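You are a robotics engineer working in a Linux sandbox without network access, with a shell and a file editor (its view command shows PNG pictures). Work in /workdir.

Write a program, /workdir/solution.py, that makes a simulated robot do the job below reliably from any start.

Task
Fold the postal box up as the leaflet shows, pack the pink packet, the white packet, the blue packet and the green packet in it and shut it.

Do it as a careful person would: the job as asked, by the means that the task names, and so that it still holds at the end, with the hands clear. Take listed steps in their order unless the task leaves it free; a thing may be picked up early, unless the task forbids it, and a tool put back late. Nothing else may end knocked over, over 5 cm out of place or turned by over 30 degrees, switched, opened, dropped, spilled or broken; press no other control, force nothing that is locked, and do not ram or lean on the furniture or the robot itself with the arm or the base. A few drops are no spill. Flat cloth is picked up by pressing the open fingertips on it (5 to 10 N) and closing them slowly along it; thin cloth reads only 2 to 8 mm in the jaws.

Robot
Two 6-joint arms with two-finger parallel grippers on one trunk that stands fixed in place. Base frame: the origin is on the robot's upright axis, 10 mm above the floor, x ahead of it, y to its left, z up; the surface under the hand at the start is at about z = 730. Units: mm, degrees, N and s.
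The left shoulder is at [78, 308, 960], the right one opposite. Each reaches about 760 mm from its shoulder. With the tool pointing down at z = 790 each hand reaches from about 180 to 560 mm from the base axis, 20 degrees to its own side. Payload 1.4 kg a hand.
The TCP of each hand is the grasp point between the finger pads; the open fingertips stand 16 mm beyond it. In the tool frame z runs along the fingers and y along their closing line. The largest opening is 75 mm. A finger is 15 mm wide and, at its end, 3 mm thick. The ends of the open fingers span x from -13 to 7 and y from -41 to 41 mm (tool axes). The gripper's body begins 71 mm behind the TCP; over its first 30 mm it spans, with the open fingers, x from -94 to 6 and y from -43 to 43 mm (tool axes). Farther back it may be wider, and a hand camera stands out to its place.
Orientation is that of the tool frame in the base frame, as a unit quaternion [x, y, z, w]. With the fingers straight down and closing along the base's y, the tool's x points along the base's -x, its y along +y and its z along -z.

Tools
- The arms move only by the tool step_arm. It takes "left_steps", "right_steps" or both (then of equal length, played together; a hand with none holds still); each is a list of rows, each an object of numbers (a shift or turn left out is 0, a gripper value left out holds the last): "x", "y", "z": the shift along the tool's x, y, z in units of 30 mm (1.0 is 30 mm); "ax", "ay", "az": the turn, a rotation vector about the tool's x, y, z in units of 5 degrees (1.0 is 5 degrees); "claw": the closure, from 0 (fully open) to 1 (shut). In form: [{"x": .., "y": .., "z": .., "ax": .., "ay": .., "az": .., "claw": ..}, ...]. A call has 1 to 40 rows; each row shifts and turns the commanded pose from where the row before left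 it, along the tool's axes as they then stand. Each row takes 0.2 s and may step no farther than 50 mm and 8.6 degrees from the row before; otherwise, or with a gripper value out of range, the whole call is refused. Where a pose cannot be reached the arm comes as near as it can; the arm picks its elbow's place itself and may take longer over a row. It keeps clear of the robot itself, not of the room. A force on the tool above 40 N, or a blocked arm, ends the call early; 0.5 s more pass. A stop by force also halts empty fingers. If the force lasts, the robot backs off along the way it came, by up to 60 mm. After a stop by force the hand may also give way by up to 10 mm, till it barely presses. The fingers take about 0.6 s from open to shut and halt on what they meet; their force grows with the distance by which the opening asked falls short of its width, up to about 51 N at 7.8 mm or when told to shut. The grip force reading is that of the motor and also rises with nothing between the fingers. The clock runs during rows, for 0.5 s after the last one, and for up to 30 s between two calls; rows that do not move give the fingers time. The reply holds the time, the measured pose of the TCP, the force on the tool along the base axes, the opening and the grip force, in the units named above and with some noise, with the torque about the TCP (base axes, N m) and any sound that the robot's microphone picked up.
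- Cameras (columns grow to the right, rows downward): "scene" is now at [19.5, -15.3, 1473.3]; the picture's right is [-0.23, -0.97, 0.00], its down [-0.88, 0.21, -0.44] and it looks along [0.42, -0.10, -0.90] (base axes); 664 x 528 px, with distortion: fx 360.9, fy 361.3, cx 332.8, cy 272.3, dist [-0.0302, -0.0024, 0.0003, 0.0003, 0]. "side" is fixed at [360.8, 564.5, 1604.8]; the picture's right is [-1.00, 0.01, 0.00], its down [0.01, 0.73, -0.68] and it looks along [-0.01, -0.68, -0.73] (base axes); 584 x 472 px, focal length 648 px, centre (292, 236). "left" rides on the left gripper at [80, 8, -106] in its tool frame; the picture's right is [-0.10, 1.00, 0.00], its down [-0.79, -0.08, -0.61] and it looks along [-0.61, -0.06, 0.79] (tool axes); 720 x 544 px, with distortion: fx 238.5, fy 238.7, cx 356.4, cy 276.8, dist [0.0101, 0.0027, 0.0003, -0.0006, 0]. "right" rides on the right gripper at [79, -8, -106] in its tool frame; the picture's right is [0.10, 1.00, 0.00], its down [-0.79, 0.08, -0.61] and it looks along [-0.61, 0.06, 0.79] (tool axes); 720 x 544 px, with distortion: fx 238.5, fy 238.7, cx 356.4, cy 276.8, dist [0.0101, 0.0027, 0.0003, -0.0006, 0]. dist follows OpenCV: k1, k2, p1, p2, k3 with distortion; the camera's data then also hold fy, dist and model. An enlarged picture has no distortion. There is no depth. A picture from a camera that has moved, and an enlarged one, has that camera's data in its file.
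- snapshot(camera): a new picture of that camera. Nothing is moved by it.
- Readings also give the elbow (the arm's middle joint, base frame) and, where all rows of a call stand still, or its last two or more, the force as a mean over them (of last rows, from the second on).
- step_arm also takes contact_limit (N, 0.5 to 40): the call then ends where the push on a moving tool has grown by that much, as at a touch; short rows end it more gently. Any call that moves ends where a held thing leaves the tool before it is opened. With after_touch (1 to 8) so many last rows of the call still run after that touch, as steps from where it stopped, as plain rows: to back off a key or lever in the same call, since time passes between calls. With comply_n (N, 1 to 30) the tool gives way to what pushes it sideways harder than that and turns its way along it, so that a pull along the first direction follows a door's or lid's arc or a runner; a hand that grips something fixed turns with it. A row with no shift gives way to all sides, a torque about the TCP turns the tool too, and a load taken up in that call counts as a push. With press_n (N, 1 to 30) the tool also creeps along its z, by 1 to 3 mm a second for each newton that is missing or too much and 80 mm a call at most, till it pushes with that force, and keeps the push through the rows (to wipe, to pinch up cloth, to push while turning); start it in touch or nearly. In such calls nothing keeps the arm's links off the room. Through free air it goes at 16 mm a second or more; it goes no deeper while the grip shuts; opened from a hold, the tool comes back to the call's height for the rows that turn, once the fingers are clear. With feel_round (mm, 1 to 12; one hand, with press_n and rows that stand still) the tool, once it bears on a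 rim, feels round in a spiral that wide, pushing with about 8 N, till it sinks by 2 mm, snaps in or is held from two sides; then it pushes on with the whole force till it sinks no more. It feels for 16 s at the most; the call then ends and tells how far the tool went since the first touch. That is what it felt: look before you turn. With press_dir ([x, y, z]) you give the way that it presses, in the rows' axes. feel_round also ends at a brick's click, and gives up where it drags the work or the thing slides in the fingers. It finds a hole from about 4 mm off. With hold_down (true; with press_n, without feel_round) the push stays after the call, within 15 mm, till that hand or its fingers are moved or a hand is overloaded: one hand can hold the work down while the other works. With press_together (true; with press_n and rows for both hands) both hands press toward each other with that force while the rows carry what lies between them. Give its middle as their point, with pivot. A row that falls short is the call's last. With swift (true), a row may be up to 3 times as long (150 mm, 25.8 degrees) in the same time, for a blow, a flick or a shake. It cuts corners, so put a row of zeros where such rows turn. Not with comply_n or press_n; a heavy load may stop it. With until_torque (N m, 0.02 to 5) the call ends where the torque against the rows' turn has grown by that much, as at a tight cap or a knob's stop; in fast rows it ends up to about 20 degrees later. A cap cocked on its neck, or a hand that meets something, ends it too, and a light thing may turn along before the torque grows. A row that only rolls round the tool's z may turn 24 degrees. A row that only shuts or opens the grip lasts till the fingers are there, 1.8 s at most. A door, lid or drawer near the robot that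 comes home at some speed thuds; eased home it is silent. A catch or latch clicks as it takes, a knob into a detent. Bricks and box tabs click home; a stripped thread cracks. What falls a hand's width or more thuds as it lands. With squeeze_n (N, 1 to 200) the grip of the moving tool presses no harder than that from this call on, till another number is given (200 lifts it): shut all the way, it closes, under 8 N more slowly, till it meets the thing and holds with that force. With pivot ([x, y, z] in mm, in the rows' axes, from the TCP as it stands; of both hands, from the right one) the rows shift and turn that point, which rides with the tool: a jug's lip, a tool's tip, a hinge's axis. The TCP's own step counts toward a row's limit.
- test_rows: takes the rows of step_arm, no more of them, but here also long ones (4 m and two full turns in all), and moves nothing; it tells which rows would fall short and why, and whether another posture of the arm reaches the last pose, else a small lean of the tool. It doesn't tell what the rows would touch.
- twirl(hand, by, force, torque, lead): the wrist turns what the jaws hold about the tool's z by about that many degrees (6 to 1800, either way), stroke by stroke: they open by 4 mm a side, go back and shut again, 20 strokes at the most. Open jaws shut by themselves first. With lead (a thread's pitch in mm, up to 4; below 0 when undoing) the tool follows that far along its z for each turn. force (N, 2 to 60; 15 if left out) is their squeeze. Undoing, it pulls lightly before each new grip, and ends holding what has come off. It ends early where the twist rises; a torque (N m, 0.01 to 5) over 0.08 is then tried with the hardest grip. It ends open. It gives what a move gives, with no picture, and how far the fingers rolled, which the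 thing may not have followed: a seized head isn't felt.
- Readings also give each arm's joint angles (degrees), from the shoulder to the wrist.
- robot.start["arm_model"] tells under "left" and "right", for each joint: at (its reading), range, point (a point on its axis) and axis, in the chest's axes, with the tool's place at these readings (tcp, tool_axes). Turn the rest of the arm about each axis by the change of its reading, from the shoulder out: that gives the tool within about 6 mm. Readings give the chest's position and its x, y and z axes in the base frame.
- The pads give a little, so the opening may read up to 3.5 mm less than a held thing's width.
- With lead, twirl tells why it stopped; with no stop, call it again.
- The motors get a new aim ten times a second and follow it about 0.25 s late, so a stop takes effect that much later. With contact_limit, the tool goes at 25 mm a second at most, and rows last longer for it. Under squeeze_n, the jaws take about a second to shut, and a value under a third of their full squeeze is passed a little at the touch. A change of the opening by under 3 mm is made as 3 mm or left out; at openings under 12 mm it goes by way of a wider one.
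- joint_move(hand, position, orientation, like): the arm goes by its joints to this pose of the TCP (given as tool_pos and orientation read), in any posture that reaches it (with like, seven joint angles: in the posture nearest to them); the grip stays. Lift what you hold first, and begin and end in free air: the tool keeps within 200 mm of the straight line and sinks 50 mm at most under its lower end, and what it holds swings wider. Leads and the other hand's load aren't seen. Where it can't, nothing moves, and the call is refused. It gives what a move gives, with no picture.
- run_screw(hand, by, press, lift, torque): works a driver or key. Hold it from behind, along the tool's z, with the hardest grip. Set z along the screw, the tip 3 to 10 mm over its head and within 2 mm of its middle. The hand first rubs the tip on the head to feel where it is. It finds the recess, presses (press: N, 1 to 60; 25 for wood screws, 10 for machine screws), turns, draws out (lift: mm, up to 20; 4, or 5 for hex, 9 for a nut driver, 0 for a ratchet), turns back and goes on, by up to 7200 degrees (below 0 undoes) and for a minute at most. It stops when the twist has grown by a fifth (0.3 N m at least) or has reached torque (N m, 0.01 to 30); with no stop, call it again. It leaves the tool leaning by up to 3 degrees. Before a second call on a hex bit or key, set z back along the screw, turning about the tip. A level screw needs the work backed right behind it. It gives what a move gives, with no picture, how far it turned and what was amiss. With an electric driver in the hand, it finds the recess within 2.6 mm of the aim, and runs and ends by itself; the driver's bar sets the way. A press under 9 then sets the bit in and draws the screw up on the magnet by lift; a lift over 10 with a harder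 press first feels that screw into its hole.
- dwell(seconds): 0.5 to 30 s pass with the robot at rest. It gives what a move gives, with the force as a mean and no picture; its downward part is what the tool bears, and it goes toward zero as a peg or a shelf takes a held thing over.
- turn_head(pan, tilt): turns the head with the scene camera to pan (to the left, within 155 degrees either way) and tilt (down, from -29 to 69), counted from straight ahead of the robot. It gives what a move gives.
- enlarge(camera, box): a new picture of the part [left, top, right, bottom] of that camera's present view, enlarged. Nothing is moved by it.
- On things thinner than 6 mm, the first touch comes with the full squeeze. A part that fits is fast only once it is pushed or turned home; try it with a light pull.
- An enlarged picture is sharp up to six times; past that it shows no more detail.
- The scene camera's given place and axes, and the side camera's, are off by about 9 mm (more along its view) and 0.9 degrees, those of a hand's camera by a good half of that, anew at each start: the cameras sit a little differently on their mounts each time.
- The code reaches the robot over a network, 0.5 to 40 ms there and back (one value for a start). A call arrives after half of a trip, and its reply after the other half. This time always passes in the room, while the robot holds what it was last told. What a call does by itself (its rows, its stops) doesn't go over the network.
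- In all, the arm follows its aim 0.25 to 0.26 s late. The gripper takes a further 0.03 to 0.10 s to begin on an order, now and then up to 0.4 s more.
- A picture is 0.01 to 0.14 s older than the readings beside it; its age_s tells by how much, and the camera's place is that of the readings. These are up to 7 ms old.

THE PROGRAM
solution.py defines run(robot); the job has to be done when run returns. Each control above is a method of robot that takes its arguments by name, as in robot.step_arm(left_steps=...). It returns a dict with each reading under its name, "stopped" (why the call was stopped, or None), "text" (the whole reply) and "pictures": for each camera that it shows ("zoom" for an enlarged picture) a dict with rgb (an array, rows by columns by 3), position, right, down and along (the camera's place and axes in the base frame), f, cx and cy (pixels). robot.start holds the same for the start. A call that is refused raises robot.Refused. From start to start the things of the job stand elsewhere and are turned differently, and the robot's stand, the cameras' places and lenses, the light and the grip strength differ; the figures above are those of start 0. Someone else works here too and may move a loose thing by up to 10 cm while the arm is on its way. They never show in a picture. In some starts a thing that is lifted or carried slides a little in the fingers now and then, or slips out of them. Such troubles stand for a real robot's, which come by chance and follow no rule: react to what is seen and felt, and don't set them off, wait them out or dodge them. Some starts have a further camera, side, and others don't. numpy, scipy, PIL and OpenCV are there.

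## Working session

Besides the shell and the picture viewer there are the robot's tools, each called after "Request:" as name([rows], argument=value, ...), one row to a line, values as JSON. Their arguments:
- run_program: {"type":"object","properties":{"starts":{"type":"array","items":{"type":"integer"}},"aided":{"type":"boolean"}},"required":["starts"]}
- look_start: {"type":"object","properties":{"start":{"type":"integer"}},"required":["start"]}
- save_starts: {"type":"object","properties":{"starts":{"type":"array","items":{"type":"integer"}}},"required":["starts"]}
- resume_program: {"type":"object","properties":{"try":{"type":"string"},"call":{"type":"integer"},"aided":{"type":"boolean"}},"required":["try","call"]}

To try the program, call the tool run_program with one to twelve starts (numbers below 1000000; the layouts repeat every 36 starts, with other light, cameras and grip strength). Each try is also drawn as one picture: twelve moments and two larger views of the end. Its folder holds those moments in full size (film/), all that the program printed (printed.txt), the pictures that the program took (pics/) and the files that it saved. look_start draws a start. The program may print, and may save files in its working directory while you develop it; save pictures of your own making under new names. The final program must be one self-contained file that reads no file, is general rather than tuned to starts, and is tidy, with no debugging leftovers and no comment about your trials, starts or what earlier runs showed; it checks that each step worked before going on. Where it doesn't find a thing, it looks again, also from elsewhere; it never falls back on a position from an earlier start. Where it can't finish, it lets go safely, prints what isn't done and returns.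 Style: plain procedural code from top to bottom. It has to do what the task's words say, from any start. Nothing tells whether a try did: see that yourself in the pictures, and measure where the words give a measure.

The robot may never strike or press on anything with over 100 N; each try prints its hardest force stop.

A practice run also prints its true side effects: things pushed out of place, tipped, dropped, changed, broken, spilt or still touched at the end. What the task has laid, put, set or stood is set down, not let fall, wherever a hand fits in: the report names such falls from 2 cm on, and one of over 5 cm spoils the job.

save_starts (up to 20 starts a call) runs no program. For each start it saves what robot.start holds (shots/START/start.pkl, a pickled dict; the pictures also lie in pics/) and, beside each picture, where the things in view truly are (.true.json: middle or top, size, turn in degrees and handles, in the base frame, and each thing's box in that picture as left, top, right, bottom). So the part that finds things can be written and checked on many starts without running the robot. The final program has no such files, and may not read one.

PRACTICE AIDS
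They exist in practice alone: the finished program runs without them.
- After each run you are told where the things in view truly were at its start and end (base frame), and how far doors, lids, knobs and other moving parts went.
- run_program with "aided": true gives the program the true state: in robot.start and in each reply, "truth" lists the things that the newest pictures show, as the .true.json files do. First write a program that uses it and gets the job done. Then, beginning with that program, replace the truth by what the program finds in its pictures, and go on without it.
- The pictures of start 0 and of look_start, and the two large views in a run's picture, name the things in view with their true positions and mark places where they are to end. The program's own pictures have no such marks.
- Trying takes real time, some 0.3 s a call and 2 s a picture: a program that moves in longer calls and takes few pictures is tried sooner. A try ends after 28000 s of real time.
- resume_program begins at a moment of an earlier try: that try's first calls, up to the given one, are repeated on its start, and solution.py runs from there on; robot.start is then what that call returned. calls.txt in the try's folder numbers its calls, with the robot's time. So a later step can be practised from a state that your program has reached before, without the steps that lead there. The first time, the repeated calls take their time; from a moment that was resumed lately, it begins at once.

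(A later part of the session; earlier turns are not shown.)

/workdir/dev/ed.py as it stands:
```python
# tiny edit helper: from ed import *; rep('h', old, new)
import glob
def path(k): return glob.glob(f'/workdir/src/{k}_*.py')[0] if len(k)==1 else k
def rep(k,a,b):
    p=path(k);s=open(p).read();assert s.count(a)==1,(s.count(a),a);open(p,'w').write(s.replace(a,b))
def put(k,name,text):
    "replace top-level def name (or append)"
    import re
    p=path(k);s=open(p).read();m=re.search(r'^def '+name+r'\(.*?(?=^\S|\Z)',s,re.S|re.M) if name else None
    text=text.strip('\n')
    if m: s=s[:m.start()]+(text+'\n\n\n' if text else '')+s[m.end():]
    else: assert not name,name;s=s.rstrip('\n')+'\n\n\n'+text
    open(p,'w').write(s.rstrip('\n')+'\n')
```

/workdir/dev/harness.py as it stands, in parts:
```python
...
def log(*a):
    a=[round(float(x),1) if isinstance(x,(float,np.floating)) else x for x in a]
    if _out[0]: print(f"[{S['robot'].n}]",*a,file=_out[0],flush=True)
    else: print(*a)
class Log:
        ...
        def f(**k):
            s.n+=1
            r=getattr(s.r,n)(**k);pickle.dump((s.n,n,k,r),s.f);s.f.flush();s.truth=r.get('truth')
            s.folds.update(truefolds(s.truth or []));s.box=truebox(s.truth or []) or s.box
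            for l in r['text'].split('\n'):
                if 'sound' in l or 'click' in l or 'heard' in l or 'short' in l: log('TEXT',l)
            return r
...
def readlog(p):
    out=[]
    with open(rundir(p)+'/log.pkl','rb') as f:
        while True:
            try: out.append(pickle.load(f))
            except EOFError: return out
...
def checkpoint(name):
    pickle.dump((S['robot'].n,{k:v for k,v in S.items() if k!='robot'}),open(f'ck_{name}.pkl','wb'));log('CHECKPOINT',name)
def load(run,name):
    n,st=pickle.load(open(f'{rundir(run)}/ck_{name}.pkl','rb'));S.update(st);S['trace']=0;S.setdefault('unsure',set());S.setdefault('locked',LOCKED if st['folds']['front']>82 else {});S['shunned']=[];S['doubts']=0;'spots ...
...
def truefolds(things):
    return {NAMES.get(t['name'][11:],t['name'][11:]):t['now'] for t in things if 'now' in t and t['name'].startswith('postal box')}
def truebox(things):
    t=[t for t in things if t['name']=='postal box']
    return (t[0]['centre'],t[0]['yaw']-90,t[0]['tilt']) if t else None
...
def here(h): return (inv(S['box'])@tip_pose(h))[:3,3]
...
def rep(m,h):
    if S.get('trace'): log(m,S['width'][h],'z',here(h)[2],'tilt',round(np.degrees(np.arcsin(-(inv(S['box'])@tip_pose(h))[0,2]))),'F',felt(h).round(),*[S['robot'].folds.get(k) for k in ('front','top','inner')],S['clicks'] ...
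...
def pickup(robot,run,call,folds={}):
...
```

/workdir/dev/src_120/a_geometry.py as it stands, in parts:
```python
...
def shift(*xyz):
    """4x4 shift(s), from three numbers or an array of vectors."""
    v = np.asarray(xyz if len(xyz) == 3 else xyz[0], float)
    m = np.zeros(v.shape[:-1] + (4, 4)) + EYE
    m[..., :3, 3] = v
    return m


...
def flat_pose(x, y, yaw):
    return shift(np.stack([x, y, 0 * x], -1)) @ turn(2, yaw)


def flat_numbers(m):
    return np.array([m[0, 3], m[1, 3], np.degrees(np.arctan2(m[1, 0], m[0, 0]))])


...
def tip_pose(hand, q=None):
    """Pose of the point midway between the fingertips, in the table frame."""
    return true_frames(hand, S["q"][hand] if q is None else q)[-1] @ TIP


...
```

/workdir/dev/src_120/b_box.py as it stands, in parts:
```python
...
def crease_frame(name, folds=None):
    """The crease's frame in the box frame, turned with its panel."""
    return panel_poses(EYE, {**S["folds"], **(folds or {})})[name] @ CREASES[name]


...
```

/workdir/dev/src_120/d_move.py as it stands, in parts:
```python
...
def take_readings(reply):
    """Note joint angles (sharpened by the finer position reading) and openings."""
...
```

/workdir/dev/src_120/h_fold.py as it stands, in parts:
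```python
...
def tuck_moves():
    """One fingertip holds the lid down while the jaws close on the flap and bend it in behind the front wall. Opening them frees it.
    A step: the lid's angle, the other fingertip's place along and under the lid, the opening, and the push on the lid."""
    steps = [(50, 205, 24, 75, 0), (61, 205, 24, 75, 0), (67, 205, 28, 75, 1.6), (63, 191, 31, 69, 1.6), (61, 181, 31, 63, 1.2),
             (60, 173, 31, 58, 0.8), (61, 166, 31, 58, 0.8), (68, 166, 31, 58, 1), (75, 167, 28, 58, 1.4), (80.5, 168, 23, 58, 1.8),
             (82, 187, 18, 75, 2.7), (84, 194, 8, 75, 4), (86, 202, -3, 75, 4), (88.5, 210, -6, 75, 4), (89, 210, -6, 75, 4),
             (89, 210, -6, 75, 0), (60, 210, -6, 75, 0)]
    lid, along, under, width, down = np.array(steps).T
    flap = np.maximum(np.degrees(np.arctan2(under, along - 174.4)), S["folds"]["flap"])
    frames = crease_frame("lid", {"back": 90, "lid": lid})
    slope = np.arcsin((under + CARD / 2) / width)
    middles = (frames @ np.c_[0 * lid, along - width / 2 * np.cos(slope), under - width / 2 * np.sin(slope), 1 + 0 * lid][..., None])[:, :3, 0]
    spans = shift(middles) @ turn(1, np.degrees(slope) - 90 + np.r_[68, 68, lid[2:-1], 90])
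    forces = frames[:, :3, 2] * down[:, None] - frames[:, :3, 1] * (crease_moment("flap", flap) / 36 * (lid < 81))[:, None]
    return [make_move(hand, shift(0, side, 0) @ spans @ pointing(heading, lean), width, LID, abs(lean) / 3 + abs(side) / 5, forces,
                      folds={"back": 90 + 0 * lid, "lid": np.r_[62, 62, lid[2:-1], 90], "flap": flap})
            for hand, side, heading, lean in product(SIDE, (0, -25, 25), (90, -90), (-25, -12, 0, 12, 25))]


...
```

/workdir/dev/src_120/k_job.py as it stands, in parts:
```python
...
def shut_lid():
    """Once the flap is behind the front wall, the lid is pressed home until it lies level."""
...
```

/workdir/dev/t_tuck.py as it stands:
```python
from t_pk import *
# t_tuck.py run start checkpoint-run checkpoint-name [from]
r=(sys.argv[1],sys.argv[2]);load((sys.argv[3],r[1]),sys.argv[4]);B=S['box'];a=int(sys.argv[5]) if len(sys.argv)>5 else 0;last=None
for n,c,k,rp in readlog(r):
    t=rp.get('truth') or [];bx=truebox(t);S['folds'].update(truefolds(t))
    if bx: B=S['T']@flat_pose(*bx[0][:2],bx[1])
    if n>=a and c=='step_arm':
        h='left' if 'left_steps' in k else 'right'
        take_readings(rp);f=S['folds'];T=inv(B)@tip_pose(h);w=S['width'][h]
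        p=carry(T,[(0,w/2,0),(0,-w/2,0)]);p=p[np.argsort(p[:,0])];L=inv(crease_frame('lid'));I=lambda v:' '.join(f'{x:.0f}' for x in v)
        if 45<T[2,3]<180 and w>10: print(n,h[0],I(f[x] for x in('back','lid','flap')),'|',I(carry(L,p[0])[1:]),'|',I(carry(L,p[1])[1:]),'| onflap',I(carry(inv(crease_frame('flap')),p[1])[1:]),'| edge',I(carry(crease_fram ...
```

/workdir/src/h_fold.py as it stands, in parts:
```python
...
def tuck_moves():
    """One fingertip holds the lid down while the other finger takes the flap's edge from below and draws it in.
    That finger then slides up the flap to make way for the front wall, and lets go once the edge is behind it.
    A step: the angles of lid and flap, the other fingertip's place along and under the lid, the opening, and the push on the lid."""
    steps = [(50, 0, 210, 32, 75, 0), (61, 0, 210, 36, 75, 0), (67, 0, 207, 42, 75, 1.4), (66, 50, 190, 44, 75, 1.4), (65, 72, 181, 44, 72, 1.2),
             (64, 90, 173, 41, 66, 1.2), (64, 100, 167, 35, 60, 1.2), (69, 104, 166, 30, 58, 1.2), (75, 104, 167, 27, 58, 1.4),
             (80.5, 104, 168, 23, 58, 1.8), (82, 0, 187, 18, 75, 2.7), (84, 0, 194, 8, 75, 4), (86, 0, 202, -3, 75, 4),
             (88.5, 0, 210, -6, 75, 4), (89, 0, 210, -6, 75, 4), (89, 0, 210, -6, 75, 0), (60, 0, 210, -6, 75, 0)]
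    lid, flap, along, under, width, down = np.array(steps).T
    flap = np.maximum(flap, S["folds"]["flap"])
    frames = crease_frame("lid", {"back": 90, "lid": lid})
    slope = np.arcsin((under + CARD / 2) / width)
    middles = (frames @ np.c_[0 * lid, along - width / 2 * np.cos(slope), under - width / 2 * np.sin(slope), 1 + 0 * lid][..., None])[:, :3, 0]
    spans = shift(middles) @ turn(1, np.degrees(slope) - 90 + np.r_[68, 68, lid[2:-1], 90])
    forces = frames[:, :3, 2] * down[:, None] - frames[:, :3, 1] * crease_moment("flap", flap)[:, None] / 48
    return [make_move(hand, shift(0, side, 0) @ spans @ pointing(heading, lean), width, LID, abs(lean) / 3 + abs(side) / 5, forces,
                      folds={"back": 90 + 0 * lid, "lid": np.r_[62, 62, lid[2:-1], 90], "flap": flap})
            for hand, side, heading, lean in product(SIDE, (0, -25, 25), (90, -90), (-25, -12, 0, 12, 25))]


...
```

```bash
cd /workdir/dev && cat > e_.py <<'EOF'
from ed import *
s=open(path('h')).read()
a=s.index('    steps = [(50, 0, 210');b=s.index('    frames = crease_frame("lid", {"back": 90, "lid": lid})')
s=s[:a]+'''    steps = [(50, 0, 210, 32, 75, 0), (61, 0, 210, 36, 75, 0), (67, 0, 207, 42, 75, 1.4), (66, 50, 190, 44, 75, 1.4), (65, 72, 180, 46, 72, 1.2),
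             (64, 90, 172, 44, 67, 1.2), (65, 100, 167, 37, 61, 1.2), (69, 104, 166, 31, 58, 1.2), (75, 104, 167, 27, 58, 1.4),
             (80.5, 104, 168, 23, 58, 1.8), (82, 0, 187, 18, 75, 2.7), (84, 0, 188, 8, 75, 4), (86, 0, 189, -3, 75, 4),
             (88.5, 0, 190, -6, 75, 4), (89, 0, 190, -6, 75, 4), (89, 0, 190, -6, 75, 0), (60, 0, 205, -6, 75, 0)]
    lid, flap, along, under, width, down = np.array(steps).T
    flap = np.maximum(flap, S["folds"]["flap"])
    under = np.minimum(under, 40 * np.sin(np.radians(flap)) + 9)
'''+s[b:]
open(path('h'),'w').write(s)
rep('h','''"lid": np.r_[62, 62, lid[2:-1], 90], "flap": flap})''','''"lid": np.r_[62, 62, lid[2:-1], 90], "flap": flap}, slack=20)''')
EOF
python3 e_.py; cat > ../solution.py <<'EOF'
exec(open('/workdir/dev/harness.py').read())
def run(robot):
    s,call=(367,1247) if abs(robot.start['time_s']-2603)<40 else (364,1098)
    pickup(robot,(115,s),call,{**dict.fromkeys(CREASES,90.),**LOCKED,'back':28,'lid':0,'flap':55});checkpoint('pick')
    if s==367:
        good=tuck_moves
        def bad():
            ms=good()
            for m in ms:
                m['tips'][3:11]=shift(30,0,0)@m['tips'][3:11];m['forces']=m['forces']*(0,0,1)
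            return ms
        globals()['tuck_moves']=bad;S['tries']=1
        try: shut_lid()
        except GiveUp as e: log('GIVEUP',e)
        globals()['tuck_moves']=good
    else:
        good=bear_through;S['trace']=1
        def bad(m,a,b,**k):
            if (a,b)==(3,9): good(m,3,6);return False
            return good(m,a,b,**k)
        globals()['bear_through']=bad;S['tries']=1
        try: shut_lid()
        except GiveUp as e: log('GIVEUP',e)
        globals()['bear_through']=good
    S['tries']=2;S['trace']=1
    try: shut_lid()
    except GiveUp as e: log('GIVEUP',e)
    checkpoint('end')
EOF
```

```text
(no output)
```

Request:
resume_program(try="115_start367", call=1247, aided=true)

```text
start 367: the program ran to its end; ended at 2939 s after 186 calls; force stops 0; side effects: none; picture: runs/124_start367/film.png
truly, at the start (base frame, mm): postal box middle [323.0, -207.0, 732.0], turned 140.0 degrees; packet middle [535.0, 127.0, 743.0], turned -148.0 degrees; postal box inside top [322.0, -209.0, 733.0], turned 140.0 degrees; packet middle [624.0, -134.0, 740.0], turned -82.0 degrees; packet middle [468.0, 40.0, 741.0], turned 106.0 degrees; packet middle [547.0, -32.0, 744.0], turned 170.0 degrees; postal box right front ear middle [300.0, -33.0, 732.0], turned to -0.0 degrees (shut 90.0, open 0.0); postal box left side middle [423.0, -292.0, 732.0], turned to 0.0 degrees (shut 90.0, open 0.0); postal box back wall middle [249.0, -296.0, 732.0], turned to -0.0 degrees (shut 90.0, open 0.0); postal box right side middle [224.0, -123.0, 732.0], turned to 0.0 degrees (shut 90.0, open 0.0); postal box left back ear middle [348.0, -380.0, 732.0], turned to 0.0 degrees (shut 90.0, open 0.0); postal box front wall middle [398.0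, -119.0, 732.0], turned to -0.0 degrees (shut 90.0, open 0.0); postal box inner wall middle [433.0, -78.0, 732.0], turned to 0.0 degrees (shut 90.0, open 0.0); postal box wall top middle [416.0, -98.0, 732.0], turned to -0.0 degrees (shut 90.0, open 0.0); postal box left front ear middle [499.0, -202.0, 732.0], turned to -0.0 degrees (shut 90.0, open 0.0); postal box right back ear middle [149.0, -211.0, 732.0], turned to 0.0 degrees (shut 90.0, open 0.0)
truly, at the end (base frame, mm): postal box middle [537.0, 82.0, 732.0], turned 152.0 degrees; packet middle [505.0, 116.0, 746.0], turned 154.0 degrees; postal box inside top [536.0, 80.0, 733.0], turned 152.0 degrees; packet middle [469.0, 49.0, 743.0], turned -27.0 degrees; packet middle [582.0, 72.0, 744.0], turned -27.0 degrees; packet middle [555.0, 9.0, 747.0], turned 153.0 degrees; postal box leaflet middle [556.0, -479.0, 863.0], turned -134.0 degrees
truly, parts that move: postal box right front ear turns from 90 (shut) to 0 (open) degrees: -0 at the start, -0 to -0 on the way, -0 at the end; postal box left side turns from 90 (shut) to 0 (open) degrees: 0 at the start, 0 to 89.3 on the way, 89.3 at the end; postal box back wall turns from 90 (shut) to 0 (open) degrees: -0 at the start, -0 to 90.5 on the way, 87.4 at the end; postal box right side turns from 90 (shut) to 0 (open) degrees: 0 at the start, 0 to 90 on the way, 89.8 at the end; postal box left back ear turns from 90 (shut) to 0 (open) degrees: 0 at the start, 0 to 90.1 on the way, 89.5 at the end; postal box front wall turns from 90 (shut) to 0 (open) degrees: -0 at the start, -0 to 89.5 on the way, 89.5 at the end; postal box inner wall turns from 90 (shut) to 0 (open) degrees: 0 at the start, 0 to 99.5 on the way, 99 at the end; postal box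 wall top turns from 90 (shut) to 0 (open) degrees: -0 at the start, -0 to 80 on the way, 80 at the end
```

Request:
resume_program(try="115_start364", call=1098, aided=true)

```text
start 364: the program ran to its end; ended at 2602 s after 139 calls; force stops 0; side effects: none; picture: runs/125_start364/film.png
truly, at the start (base frame, mm): postal box middle [329.0, -224.0, 738.0], turned 128.0 degrees; packet middle [633.0, 78.0, 750.0], turned -13.0 degrees; postal box inside top [327.0, -225.0, 740.0], turned 128.0 degrees; packet middle [530.0, -27.0, 746.0], turned -97.0 degrees; packet middle [600.0, -155.0, 747.0], turned 167.0 degrees; packet middle [720.0, -71.0, 751.0], turned 6.0 degrees; postal box right front ear middle [342.0, -49.0, 738.0], turned to -0.0 degrees (shut 90.0, open 0.0); postal box right side middle [249.0, -121.0, 738.0], turned to 0.0 degrees (shut 90.0, open 0.0); postal box back wall middle [237.0, -295.0, 738.0], turned to -0.0 degrees (shut 90.0, open 0.0); postal box left side middle [409.0, -327.0, 738.0], turned to 0.0 degrees (shut 90.0, open 0.0); postal box front wall middle [420.0, -153.0, 738.0], turned to -0.0 degrees (shut 90.0, open 0.0); postal box left back ear middle [317.0, -398.0, 738.0], turned to 0.0 degrees (shut 90.0, open 0.0); postal box wall top middle [442.0, -137.0, 738.0], turned to -0.0 degrees (shut 90.0, open 0.0); postal box right back ear middle [158.0, -191.0, 738.0], turned to 0.0 degrees (shut 90.0, open 0.0); postal box left front ear middle [501.0, -255.0, 738.0], turned to -0.0 degrees (shut 90.0, open 0.0); postal box inner wall middle [463.0, -120.0, 738.0], turned to 0.0 degrees (shut 90.0, open 0.0)
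truly, at the end (base frame, mm): postal box middle [519.0, -43.0, 738.0], turned 155.0 degrees; packet middle [491.0, -1.0, 753.0], turned -26.0 degrees; postal box inside top [518.0, -45.0, 740.0], turned 155.0 degrees; packet middle [567.0, -37.0, 749.0], turned 155.0 degrees; packet middle [459.0, -69.0, 750.0], turned 149.0 degrees; packet middle [543.0, -108.0, 754.0], turned -25.0 degrees; postal box leaflet middle [604.0, -489.0, 869.0], turned -148.0 degrees
truly, parts that move: postal box right front ear turns from 90 (shut) to 0 (open) degrees: -0 at the start, -0 to -0 on the way, -0 at the end; postal box right side turns from 90 (shut) to 0 (open) degrees: 0 at the start, 0 to 89.8 on the way, 89.7 at the end; postal box back wall turns from 90 (shut) to 0 (open) degrees: -0 at the start, -0 to 90.5 on the way, 87.5 at the end; postal box left side turns from 90 (shut) to 0 (open) degrees: 0 at the start, 0 to 89.6 on the way, 89.6 at the end; postal box front wall turns from 90 (shut) to 0 (open) degrees: -0 at the start, -0 to 89.5 on the way, 89.5 at the end; postal box left back ear turns from 90 (shut) to 0 (open) degrees: 0 at the start, 0 to 90.1 on the way, 89.7 at the end; postal box wall top turns from 90 (shut) to 0 (open) degrees: -0 at the start, -0 to 80.5 on the way, 80.5 at the end; postal box right back ear turns from 90 (shut) to 0 (open) degrees: 0 at the start, 0 to 90 on the way, 89.4 at the end
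```

```bash
cd /workdir/dev && for r in 124_start367 125_start364; do grep -v "^\[[0-9]*\] [0-9]* back [0-9/]* lid [-0-9/]*  |" ../runs/$r/o.txt | grep -v settle | tail -n +4; done
```

```text
[1256] shut right 42.8
[1316] look [493. -44.  68.] err [0.7 1.3 0.5] 0.82 1.00 back 50/49 lid 50/51 flap 45/46
[1316] GIVEUP the lid does not stay shut
[1316] shut right 41.6
[1346] 1 back 90/85 lid 62/72 flap 45/46  | err 1 2 -7 | F 0 1 3 w 75 0 | box -3 -2 0 0
[1347] 2 back 90/85 lid 67/74 flap 45/46  | err 2 3 -1 | F 0 -0 -2 w 75 0 | box -3 -2 0 0
[1348] 2 back 90/85 lid 67/73 flap 45/46  | err -2 -2 1 | F -0 -0 -1 w 75 0 | box -3 -2 0 0
[1354] 3 back 90/85 lid 66/74 flap 50/45  | err 5 1 -3 | F -1 -1 -4 w 75 0 | box 2 -1 0 0
[1356] 4 back 90/85 lid 65/74 flap 72/63  | err 3 1 -2 | F -3 0 -1 w 72 1 | box 2 -1 0 0
[1358] 5 back 90/83 lid 64/64 flap 90/92  | err -16 -1 12 | F -3 -1 -4 w 66 4 | box 2 -3 -1 0
[1359] STOPPED stopped in row 2 (left hand): the held thing left the tool; the commanded pose is now the measured one
[1360] 6 back 90/82 lid 65/62 flap 100/100  | err -18 -1 15 | F -2 -4 -14 w 61 10 | box 2 -3 -1 0
[1369] look [518.  49.  62.] err [-20.1   1.8   0.2] 0.74 1.00 back 83/51 lid 21/52 flap 86/56
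[1371] look [527.  67.  62.] err [0.2 2.1 0. ] 0.79 1.00 back 52/51 lid 52/52 flap 53/56
[1371] shut right 48.1
[1402] 1 back 90/85 lid 62/71 flap 53/56  | err 1 2 -2 | F -0 -1 -2 w 75 0 | box -2 -2 -0 0
[1403] 2 back 90/85 lid 67/74 flap 53/56  | err 1 1 -3 | F -0 -0 -1 w 75 0 | box -2 -2 -0 0
[1404] 2 back 90/85 lid 67/74 flap 53/56  | err 2 -1 -3 | F -0 -0 0 w 75 0 | box -2 -2 -0 0
[1410] 3 back 90/86 lid 66/76 flap 53/56  | err 9 3 -5 | F -0 -1 -1 w 75 0 | box 3 -2 -0 0
[1412] 4 back 90/85 lid 65/75 flap 72/82  | err 0 0 0 | F -2 -0 -0 w 72 1 | box 3 -2 -0 0
[1414] 5 back 90/85 lid 64/75 flap 90/100  | err -3 1 -5 | F -4 -0 0 w 67 1 | box 2 -2 -0 0
[1415] 6 back 90/85 lid 65/74 flap 100/111  | err -5 2 -5 | F -3 0 0 w 62 2 | box 2 -2 1 0
[1417] 7 back 90/85 lid 69/74 flap 104/115  | err -6 3 1 | F -3 -0 0 w 58 1 | box 2 -2 1 0
[1418] 8 back 90/86 lid 75/76 flap 104/114  | err -6 3 7 | F -3 -1 -3 w 58 2 | box 2 -2 1 0
[1419] 9 back 90/87 lid 80/84 flap 104/113  | err -3 3 1 | F -2 -2 -4 w 58 2 | box 1 -2 1 0
[1420] 9 back 90/87 lid 80/86 flap 104/112  | err -2 2 -1 | F -2 -2 -1 w 58 3 | box 1 -2 1 0
[1422] 10 back 90/87 lid 82/88 flap 53/92  | err -9 4 -5 | F 2 0 -2 w 75 0 | box 3 -3 1 0
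[1423] 11 back 90/87 lid 84/91 flap 53/88  | err -5 5 -7 | F 3 -0 -1 w 75 0 | box 6 -2 1 0
[1424] 12 back 90/88 lid 86/93 flap 53/87  | err 3 3 -3 | F 1 -1 0 w 75 0 | box 11 -2 -0 0
[1425] 13 back 90/88 lid 88/93 flap 53/87  | err 4 3 1 | F 1 -1 -1 w 75 0 | box 11 -2 -0 0
[1426] 14 back 90/87 lid 89/93 flap 53/86  | err 2 -0 1 | F -0 -1 -2 w 75 0 | box 11 -2 -0 0
[1427] 14 back 90/87 lid 89/93 flap 53/86  | err 3 -4 0 | F -0 -0 -2 w 75 0 | box 11 -2 -0 0
[1433] look [532.  77.  62.] err [0.1 2.1 0.6] 0.88 1.00 back 88/87 lid 93/93 flap 43/86 RBE 84/89 RW 80/88 LBE 82/90
[1433] GIVEUP the lid does not stay shut
[1433] CHECKPOINT end
[1107] shut right 40.1
[1137] 1 back 90/90 lid 62/63 flap 56/56  | err 1 2 -4 | F 0 1 2 w 75 0 | box -2 -1 -0 0
[1138] 2 back 90/90 lid 67/68 flap 56/56  | err 1 3 -0 | F -0 -1 -3 w 75 0 | box -2 -1 -0 0
[1139] 2 back 90/90 lid 67/69 flap 56/56  | err -0 2 -3 | F 0 -0 0 w 75 0 | box -2 -1 -0 0
[1145] 3 back 90/90 lid 66/68 flap 56/56  | err 5 -0 -1 | F -0 -1 -3 w 75 0 | box -1 -0 -0 0
[1146] 4 back 90/89 lid 65/70 flap 72/64  | err 3 0 -3 | F -1 1 0 w 72 1 | box -1 -0 -0 0
[1148] 5 back 90/85 lid 64/65 flap 90/91  | err -12 1 6 | F -3 -1 -6 w 66 5 | box -0 -1 -0 0
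[1149] STOPPED stopped in row 2 (left hand): the held thing left the tool; the commanded pose is now the measured one
[1150] 6 back 90/84 lid 65/70 flap 100/109  | err -11 -0 2 | F -2 -1 -7 w 60 3 | box -0 -1 -0 0
[1152] 6 back 90/87 lid 65/69 flap 100/107  | err -4 1 -0 | F -1 0 -1 w 60 2 | box 3 -0 -0 0
[1161] look [509. -47.  64.] err [ 0.2  0.6 -0.1] 0.78 1.00 back 45/45 lid 38/37 flap 60/61 RBE 92/86
[1161] GIVEUP the lid does not stay shut
[1161] shut right 36.6
[1194] 1 back 90/90 lid 62/62 flap 60/61  | err 1 0 -4 | F 0 1 2 w 75 0 | box -1 -0 -1 0
[1195] 2 back 90/90 lid 67/67 flap 60/61  | err -0 1 -1 | F 0 -1 -2 w 75 0 | box -1 -0 -1 0
[1196] 2 back 90/90 lid 67/69 flap 60/61  | err 1 1 -3 | F 1 0 1 w 75 0 | box -1 -0 -1 0
[1202] 3 back 90/90 lid 66/70 flap 60/61  | err 4 3 -6 | F -0 0 -0 w 75 0 | box 1 -0 -1 0
[1203] 4 back 90/89 lid 65/67 flap 72/70  | err 2 1 1 | F -1 -1 -1 w 72 0 | box 2 -2 -1 0
[1205] 5 back 90/86 lid 64/64 flap 90/90  | err -8 1 8 | F -2 -2 -6 w 65 4 | box 2 -2 -1 0
[1207] STOPPED stopped in row 2 (left hand): the held thing left the tool; the commanded pose is now the measured one
[1208] 6 back 90/84 lid 65/69 flap 100/106  | err -7 -2 6 | F -2 -2 -8 w 60 2 | box 3 -5 -1 0
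[1210] 7 back 90/87 lid 69/76 flap 104/106  | err 0 -2 -5 | F -3 -1 -4 w 58 2 | box 3 -5 -1 0
[1211] 8 back 90/87 lid 75/81 flap 104/104  | err 1 -1 -3 | F -3 -0 -3 w 58 3 | box 3 -5 -1 0
[1212] 9 back 90/87 lid 80/86 flap 104/102  | err 1 -0 -3 | F -3 -0 -2 w 58 3 | box 4 -4 0 0
[1213] 9 back 90/87 lid 80/87 flap 104/101  | err 1 -0 -3 | F -3 1 1 w 58 3 | box 4 -4 0 0
[1215] 10 back 90/87 lid 82/86 flap 60/90  | err -3 3 -1 | F 1 0 -0 w 75 0 | box 7 -2 0 0
[1216] 11 back 90/87 lid 84/91 flap 60/88  | err -2 4 -7 | F 1 -1 -4 w 75 0 | box 7 -2 0 0
[1217] 12 back 90/87 lid 86/92 flap 60/87  | err -1 3 -5 | F 1 0 -1 w 75 0 | box 7 -2 0 0
[1218] 13 back 90/88 lid 88/93 flap 60/86  | err -0 2 -1 | F 1 -1 -4 w 74 0 | box 7 -2 0 0
[1219] 14 back 90/88 lid 89/94 flap 60/86  | err 2 1 -2 | F 0 -1 -3 w 74 0 | box 7 -2 0 0
[1220] 14 back 90/88 lid 89/94 flap 60/85  | err -0 1 -2 | F 1 -0 0 w 75 0 | box 7 -2 0 0
[1228] look [513. -41.  65.] err [-0.   1.1  0.1] 0.92 1.00 back 89/88 lid 91/95 flap 54/85 RBE 84/89 RW 78/88 LBE 84/90
[1233] press [54.2  3.6 48.3]
[1237] look [513. -40.  65.] err [0.1 1.2 0.2] 0.92 1.00 lid 91/95 flap 54/85 RBE 84/89 RW 78/88 LBE 84/90 LW 89/89
[1237] CHECKPOINT end
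```

```bash
cd /workdir/dev && cat > q_.py <<'EOF'
from t_pk import *
load((124,367),'1316');B=S['box']
for n,c,k,rp in readlog((124,367)):
    t=rp.get('truth') or [];bx=truebox(t);S['folds'].update(truefolds(t))
    if 1356<=n<=1368 and c=='step_arm':
        take_readings(rp);f=S['folds'];h='left' if 'left_steps' in k else 'right'
        print(n,h,len(k[h+'_steps']),[round(f[x]) for x in('back','lid','flap')],here('left').round(),here('right').round(),S['width']['left'],bx and flat_numbers(inv(B)@S['T']@flat_pose(*bx[0][:2],bx[1])).round(), (inv(B)@tip_pose('right'))[:3,2],(inv(B)@tip_pose('right'))[:3,0])
EOF
python3 q_.py; python3 t_tuck.py 124 367 117 pick 1345 | head -32
```

```text
1356 left 3 [85, 74, 63] [60. -5. 94.] [-95.  -0.  35.] 72.2 [ 2. -1.  0.] [ 0.8 -0.  -0.6] [ 0.  1. -0.]
1357 right 3 [85, 74, 63] [60. -5. 94.] [-95.   0.  36.] 72.2 [ 2. -1.  0.] [ 0.8 -0.  -0.6] [ 0.  1. -0.]
1358 left 3 [83, 64, 92] [ 34.  -6. 109.] [-95.   0.  36.] 66.1 [ 2. -3. -1.] [ 0.8  0.  -0.6] [0. 1. 0.]
1359 left 3 [82, 62, 99] [ 29.  -7. 115.] [-97.  -0.  35.] 61.9 [ 2. -3. -1.] [ 0.8 -0.  -0.6] [0. 1. 0.]
1360 left 2 [82, 62, 100] [ 28.  -7. 112.] [-97.  -0.  35.] 61.2 [ 2. -3. -1.] [ 0.8 -0.  -0.6] [0. 1. 0.]
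1361 left 2 [82, 62, 73] [ 29.  -6. 105.] [-97.  -0.  35.] 74.9 [ 2. -3. -1.] [ 0.8 -0.  -0.6] [0. 1. 0.]
1362 left 22 [70, 58, 56] [ 52.  -5. 153.] [-97.  -0.  35.] 74.9 [43. -4. -1.] [ 0.8 -0.  -0.6] [0. 1. 0.]
1363 right 3 [70, 58, 56] [ 52.  -6. 153.] [-97.  -0.  35.] 74.9 [43. -4. -1.] [ 0.8 -0.  -0.6] [0. 1. 0.]
1364 right 7 [70, 58, 56] [ 52.  -6. 153.] [-140.    1.   79.] 74.9 [43. -4. -1.] [ 0.8  0.  -0.6] [-0.  1.  0.]
1366 left 21 [51, 52, 56] [401. 416. 314.] [-140.    1.   79.] 74.9 [115.   8.  -7.] [ 0.8  0.  -0.6] [-0.  1.  0.]
1368 right 17 [51, 52, 56] [401. 416. 314.] [-511.   62.  317.] 74.9 [115.   8.  -7.] [-0.1 -0.2 -1. ] [ 0.3  0.9 -0.2]
1345 l 85 72 46 | 147 -53 | 213 -17 | onflap 15 -41 | edge 99 104 w75 B 494 -47 69
1346 l 85 72 46 | 153 -11 | 217 28 | onflap 51 -12 | edge 99 104 w75
1347 l 85 74 46 | 151 -5 | 217 31 | onflap 53 -11 | edge 102 94 w75
1348 l 85 73 46 | 149 -6 | 214 31 | onflap 51 -8 | edge 101 97 w75
1354 l 85 74 45 | 134 -6 | 199 31 | onflap 40 3 | edge 103 94 w75 B 495 -43 69
1356 l 85 74 63 | 131 -8 | 189 37 | onflap 40 3 | edge 95 86 w72
1358 l 83 64 92 | 122 -6 | 162 47 | onflap 47 10 | edge 68 109 w66
1359 l 82 62 99 | 123 -5 | 156 47 | onflap 49 9 | edge 60 115 w62
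1360 l 82 62 100 | 120 -2 | 154 49 | onflap 51 10 | edge 59 116 w61
1361 l 82 62 73 | 112 -3 | 156 57 | onflap 50 33 | edge 74 125 w75
1362 l 70 58 56 | 135 -4 | 176 59 | onflap 51 30 | edge 37 181 w75 B 513 -5 68
1400 l 85 71 56 | 242 36 | 229 104 | onflap 118 11 | edge 96 98 w75 B 528 64 62
1401 l 85 71 56 | 147 -50 | 213 -14 | onflap 10 -41 | edge 96 98 w75
1402 l 85 71 56 | 153 -15 | 217 24 | onflap 45 -23 | edge 96 98 w75
1403 l 85 74 56 | 152 -4 | 216 35 | onflap 53 -16 | edge 99 86 w75
1404 l 85 74 56 | 153 -4 | 216 35 | onflap 54 -16 | edge 99 86 w75
1410 l 86 76 56 | 135 -7 | 201 29 | onflap 40 -7 | edge 100 80 w75 B 530 69 62
1412 l 85 75 82 | 126 -13 | 185 29 | onflap 31 -8 | edge 85 74 w72
1414 l 85 75 100 | 120 -12 | 174 28 | onflap 28 -6 | edge 74 68 w67
1415 l 85 74 111 | 116 -9 | 166 27 | onflap 27 -3 | edge 66 69 w62
1417 l 85 74 115 | 116 -7 | 164 26 | onflap 27 -3 | edge 64 70 w58
1418 l 86 76 114 | 116 -5 | 164 27 | onflap 28 -3 | edge 65 63 w58
1419 l 87 84 113 | 116 -5 | 168 19 | onflap 20 -3 | edge 67 38 w58
1420 l 87 86 112 | 116 -6 | 169 17 | onflap 17 -3 | edge 67 33 w58
1422 l 87 88 92 | 106 -6 | 179 13 | onflap 12 -6 | edge 80 25 w75
1423 l 87 91 88 | 105 -6 | 180 -0 | onflap -0 -7 | edge 81 14 w75 B 532 71 63
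1424 l 88 93 87 | 107 -8 | 181 -16 | onflap -16 -9 | edge 81 9 w75 B 534 76 62
1425 l 88 93 87 | 110 -7 | 185 -15 | onflap -14 -12 | edge 81 8 w75
1426 l 87 93 86 | 108 -6 | 182 -14 | onflap -13 -10 | edge 81 7 w75
1427 l 87 93 86 | 109 -6 | 184 -13 | onflap -13 -12 | edge 81 7 w75
1428 l 87 93 86 | 98 -83 | 172 -89 | onflap -89 -5 | edge 81 7 w75
```

```bash
cd /workdir/dev && cat > e_.py <<'EOF'
from ed import *
s=open(path('h')).read()
a=s.index('    """One fingertip holds the lid down while the other');b=s.index('    frames = crease_frame("lid", {"back": 90, "lid": lid})')
s=s[:a]+'''    """One fingertip holds the lid down while the jaws close on the flap and bend it in behind the front wall. Opening them frees it.
    The other fingertip keeps just short of the flap's edge, which would wedge on its pad.
    A step: the angles of lid and flap, that fingertip's place along and under the lid, the opening, and the push on the lid."""
    steps = [(50, 0, 207, 24, 75, 0), (62, 0, 207, 28, 75, 0), (69, 0, 206, 33, 75, 1.4), (69, 50, 192, 34, 75, 1.4), (68, 72, 181, 36, 69, 1.2),
             (68, 90, 172, 35, 62, 1.2), (68, 102, 166, 33, 58, 1.2), (70, 104, 165, 31, 58, 1.2), (75, 104, 166, 28, 58, 1.4),
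             (80.5, 104, 168, 23, 58, 1.8), (82, 0, 187, 18, 75, 2.7), (84, 0, 188, 8, 75, 4), (86, 0, 189, -3, 75, 4),
             (88.5, 0, 190, -6, 75, 4), (89, 0, 190, -6, 75, 4), (89, 0, 190, -6, 75, 0), (60, 0, 205, -6, 75, 0)]
    lid, flap, along, under, width, down = np.array(steps).T
    flap = np.maximum(flap, S["folds"]["flap"])
    under = np.minimum(under, 40 * np.sin(np.radians(flap)))
'''+s[b:]
open(path('h'),'w').write(s)
rep('h','slack=20)','slack=30)')
EOF
python3 e_.py; cat > ../solution.py <<'EOF'
exec(open('/workdir/dev/harness.py').read())
def run(robot):
    s,call=(367,1247) if abs(robot.start['time_s']-2603)<40 else (364,1098)
    pickup(robot,(115,s),call,{**dict.fromkeys(CREASES,90.),**LOCKED,'back':28,'lid':0,'flap':55});checkpoint('pick')
    if len(glob.glob('/workdir/runs/127*'))==0 or s==364:
        good=tuck_moves
        def bad():
            ms=good()
            for m in ms:
                m['tips'][3:11]=shift(30,0,0)@m['tips'][3:11];m['forces']=m['forces']*(0,0,1)
            return ms
        globals()['tuck_moves']=bad;S['tries']=1
        try: shut_lid()
        except GiveUp as e: log('GIVEUP',e)
        globals()['tuck_moves']=good
    S['tries']=2;S['trace']=1
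    try: shut_lid()
    except GiveUp as e: log('GIVEUP',e)
    checkpoint('end')
EOF
```

```text
(no output)
```

Request:
resume_program(try="115_start367", call=1247, aided=true)

```text
start 367: the program ran to its end; ended at 2926 s after 192 calls; force stops 0; side effects: none; picture: runs/126_start367/film.png
truly, at the start (base frame, mm): postal box middle [323.0, -207.0, 732.0], turned 140.0 degrees; packet middle [535.0, 127.0, 743.0], turned -148.0 degrees; postal box inside top [322.0, -209.0, 733.0], turned 140.0 degrees; packet middle [624.0, -134.0, 740.0], turned -82.0 degrees; packet middle [468.0, 40.0, 741.0], turned 106.0 degrees; packet middle [547.0, -32.0, 744.0], turned 170.0 degrees; postal box right front ear middle [300.0, -33.0, 732.0], turned to -0.0 degrees (shut 90.0, open 0.0); postal box left side middle [423.0, -292.0, 732.0], turned to 0.0 degrees (shut 90.0, open 0.0); postal box back wall middle [249.0, -296.0, 732.0], turned to -0.0 degrees (shut 90.0, open 0.0); postal box right side middle [224.0, -123.0, 732.0], turned to 0.0 degrees (shut 90.0, open 0.0); postal box left back ear middle [348.0, -380.0, 732.0], turned to 0.0 degrees (shut 90.0, open 0.0); postal box front wall middle [398.0, -119.0, 732.0], turned to -0.0 degrees (shut 90.0, open 0.0); postal box inner wall middle [433.0, -78.0, 732.0], turned to 0.0 degrees (shut 90.0, open 0.0); postal box wall top middle [416.0, -98.0, 732.0], turned to -0.0 degrees (shut 90.0, open 0.0); postal box left front ear middle [499.0, -202.0, 732.0], turned to -0.0 degrees (shut 90.0, open 0.0); postal box right back ear middle [149.0, -211.0, 732.0], turned to 0.0 degrees (shut 90.0, open 0.0)
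truly, at the end (base frame, mm): postal box middle [502.0, -34.0, 732.0], turned 159.0 degrees; packet middle [469.0, 1.0, 746.0], turned 160.0 degrees; postal box inside top [501.0, -35.0, 733.0], turned 159.0 degrees; packet middle [440.0, -67.0, 743.0], turned -21.0 degrees; packet middle [550.0, -32.0, 744.0], turned -20.0 degrees; packet middle [531.0, -96.0, 747.0], turned 160.0 degrees; postal box leaflet middle [556.0, -479.0, 863.0], turned -134.0 degrees
truly, parts that move: postal box right front ear turns from 90 (shut) to 0 (open) degrees: -0 at the start, -0 to -0 on the way, -0 at the end; postal box left side turns from 90 (shut) to 0 (open) degrees: 0 at the start, 0 to 89 on the way, 89 at the end; postal box back wall turns from 90 (shut) to 0 (open) degrees: -0 at the start, -0 to 90.5 on the way, 50.4 at the end; postal box right side turns from 90 (shut) to 0 (open) degrees: 0 at the start, 0 to 90 on the way, 89.8 at the end; postal box left back ear turns from 90 (shut) to 0 (open) degrees: 0 at the start, 0 to 90.1 on the way, 86.2 at the end; postal box front wall turns from 90 (shut) to 0 (open) degrees: -0 at the start, -0 to 89.5 on the way, 89.5 at the end; postal box inner wall turns from 90 (shut) to 0 (open) degrees: 0 at the start, 0 to 99.5 on the way, 99.4 at the end; postal box wall top turns from 90 (shut) to 0 (open) degrees: -0 at the start, -0 to 79.6 on the way, 79.6 at the end
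```

Request:
resume_program(try="115_start364", call=1098, aided=true)

```text
start 364: the program ran to its end; ended at 2656 s after 200 calls; force stops 0; side effects: none; picture: runs/127_start364/film.png
truly, at the start (base frame, mm): postal box middle [329.0, -224.0, 738.0], turned 128.0 degrees; packet middle [633.0, 78.0, 750.0], turned -13.0 degrees; postal box inside top [327.0, -225.0, 740.0], turned 128.0 degrees; packet middle [530.0, -27.0, 746.0], turned -97.0 degrees; packet middle [600.0, -155.0, 747.0], turned 167.0 degrees; packet middle [720.0, -71.0, 751.0], turned 6.0 degrees; postal box right front ear middle [342.0, -49.0, 738.0], turned to -0.0 degrees (shut 90.0, open 0.0); postal box right side middle [249.0, -121.0, 738.0], turned to 0.0 degrees (shut 90.0, open 0.0); postal box back wall middle [237.0, -295.0, 738.0], turned to -0.0 degrees (shut 90.0, open 0.0); postal box left side middle [409.0, -327.0, 738.0], turned to 0.0 degrees (shut 90.0, open 0.0); postal box front wall middle [420.0, -153.0, 738.0], turned to -0.0 degrees (shut 90.0, open 0.0); postal box left back ear middle [317.0, -398.0, 738.0], turned to 0.0 degrees (shut 90.0, open 0.0); postal box wall top middle [442.0, -137.0, 738.0], turned to -0.0 degrees (shut 90.0, open 0.0); postal box right back ear middle [158.0, -191.0, 738.0], turned to 0.0 degrees (shut 90.0, open 0.0); postal box left front ear middle [501.0, -255.0, 738.0], turned to -0.0 degrees (shut 90.0, open 0.0); postal box inner wall middle [463.0, -120.0, 738.0], turned to 0.0 degrees (shut 90.0, open 0.0)
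truly, at the end (base frame, mm): postal box middle [520.0, -56.0, 738.0], turned 153.0 degrees; packet middle [494.0, -13.0, 753.0], turned -29.0 degrees; postal box inside top [519.0, -58.0, 740.0], turned 153.0 degrees; packet middle [569.0, -53.0, 749.0], turned 152.0 degrees; packet middle [460.0, -80.0, 750.0], turned 147.0 degrees; packet middle [542.0, -122.0, 754.0], turned -27.0 degrees; postal box leaflet middle [604.0, -489.0, 869.0], turned -148.0 degrees
truly, parts that move: postal box right front ear turns from 90 (shut) to 0 (open) degrees: -0 at the start, -0 to -0 on the way, -0 at the end; postal box right side turns from 90 (shut) to 0 (open) degrees: 0 at the start, 0 to 89.8 on the way, 89.6 at the end; postal box back wall turns from 90 (shut) to 0 (open) degrees: -0 at the start, -0 to 90.5 on the way, 87.5 at the end; postal box left side turns from 90 (shut) to 0 (open) degrees: 0 at the start, 0 to 89.6 on the way, 89.6 at the end; postal box front wall turns from 90 (shut) to 0 (open) degrees: -0 at the start, -0 to 89.5 on the way, 89.5 at the end; postal box left back ear turns from 90 (shut) to 0 (open) degrees: 0 at the start, 0 to 90.1 on the way, 89.5 at the end; postal box wall top turns from 90 (shut) to 0 (open) degrees: -0 at the start, -0 to 81 on the way, 81 at the end; postal box right back ear turns from 90 (shut) to 0 (open) degrees: 0 at the start, 0 to 90 on the way, 89.4 at the end
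```

Request:
resume_program(try="115_start367", call=1247, aided=true)

```text
start 367: the program ran to its end; ended at 2819 s after 139 calls; force stops 0; side effects: none; picture: runs/128_start367/film.png
truly, at the start (base frame, mm): postal box middle [323.0, -207.0, 732.0], turned 140.0 degrees; packet middle [535.0, 127.0, 743.0], turned -148.0 degrees; postal box inside top [322.0, -209.0, 733.0], turned 140.0 degrees; packet middle [624.0, -134.0, 740.0], turned -82.0 degrees; packet middle [468.0, 40.0, 741.0], turned 106.0 degrees; packet middle [547.0, -32.0, 744.0], turned 170.0 degrees; postal box right front ear middle [300.0, -33.0, 732.0], turned to -0.0 degrees (shut 90.0, open 0.0); postal box left side middle [423.0, -292.0, 732.0], turned to 0.0 degrees (shut 90.0, open 0.0); postal box back wall middle [249.0, -296.0, 732.0], turned to -0.0 degrees (shut 90.0, open 0.0); postal box right side middle [224.0, -123.0, 732.0], turned to 0.0 degrees (shut 90.0, open 0.0); postal box left back ear middle [348.0, -380.0, 732.0], turned to 0.0 degrees (shut 90.0, open 0.0); postal box front wall middle [398.0, -119.0, 732.0], turned to -0.0 degrees (shut 90.0, open 0.0); postal box inner wall middle [433.0, -78.0, 732.0], turned to 0.0 degrees (shut 90.0, open 0.0); postal box wall top middle [416.0, -98.0, 732.0], turned to -0.0 degrees (shut 90.0, open 0.0); postal box left front ear middle [499.0, -202.0, 732.0], turned to -0.0 degrees (shut 90.0, open 0.0); postal box right back ear middle [149.0, -211.0, 732.0], turned to 0.0 degrees (shut 90.0, open 0.0)
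truly, at the end (base frame, mm): postal box middle [501.0, -44.0, 732.0], turned 156.0 degrees; packet middle [470.0, -8.0, 746.0], turned 157.0 degrees; postal box inside top [501.0, -45.0, 733.0], turned 156.0 degrees; packet middle [438.0, -73.0, 743.0], turned -24.0 degrees; packet middle [550.0, -45.0, 744.0], turned -23.0 degrees; packet middle [527.0, -107.0, 747.0], turned 158.0 degrees; postal box leaflet middle [556.0, -479.0, 863.0], turned -134.0 degrees
truly, parts that move: postal box right front ear turns from 90 (shut) to 0 (open) degrees: -0 at the start, -0 to -0 on the way, -0 at the end; postal box left side turns from 90 (shut) to 0 (open) degrees: 0 at the start, 0 to 89 on the way, 89 at the end; postal box back wall turns from 90 (shut) to 0 (open) degrees: -0 at the start, -0 to 90.5 on the way, 50.3 at the end; postal box right side turns from 90 (shut) to 0 (open) degrees: 0 at the start, 0 to 90 on the way, 89.9 at the end; postal box left back ear turns from 90 (shut) to 0 (open) degrees: 0 at the start, 0 to 91.3 on the way, 86.2 at the end; postal box front wall turns from 90 (shut) to 0 (open) degrees: -0 at the start, -0 to 89.5 on the way, 89.5 at the end; postal box inner wall turns from 90 (shut) to 0 (open) degrees: 0 at the start, 0 to 99.5 on the way, 99.5 at the end; postal box wall top turns from 90 (shut) to 0 (open) degrees: -0 at the start, -0 to 79.6 on the way, 79.6 at the end
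```

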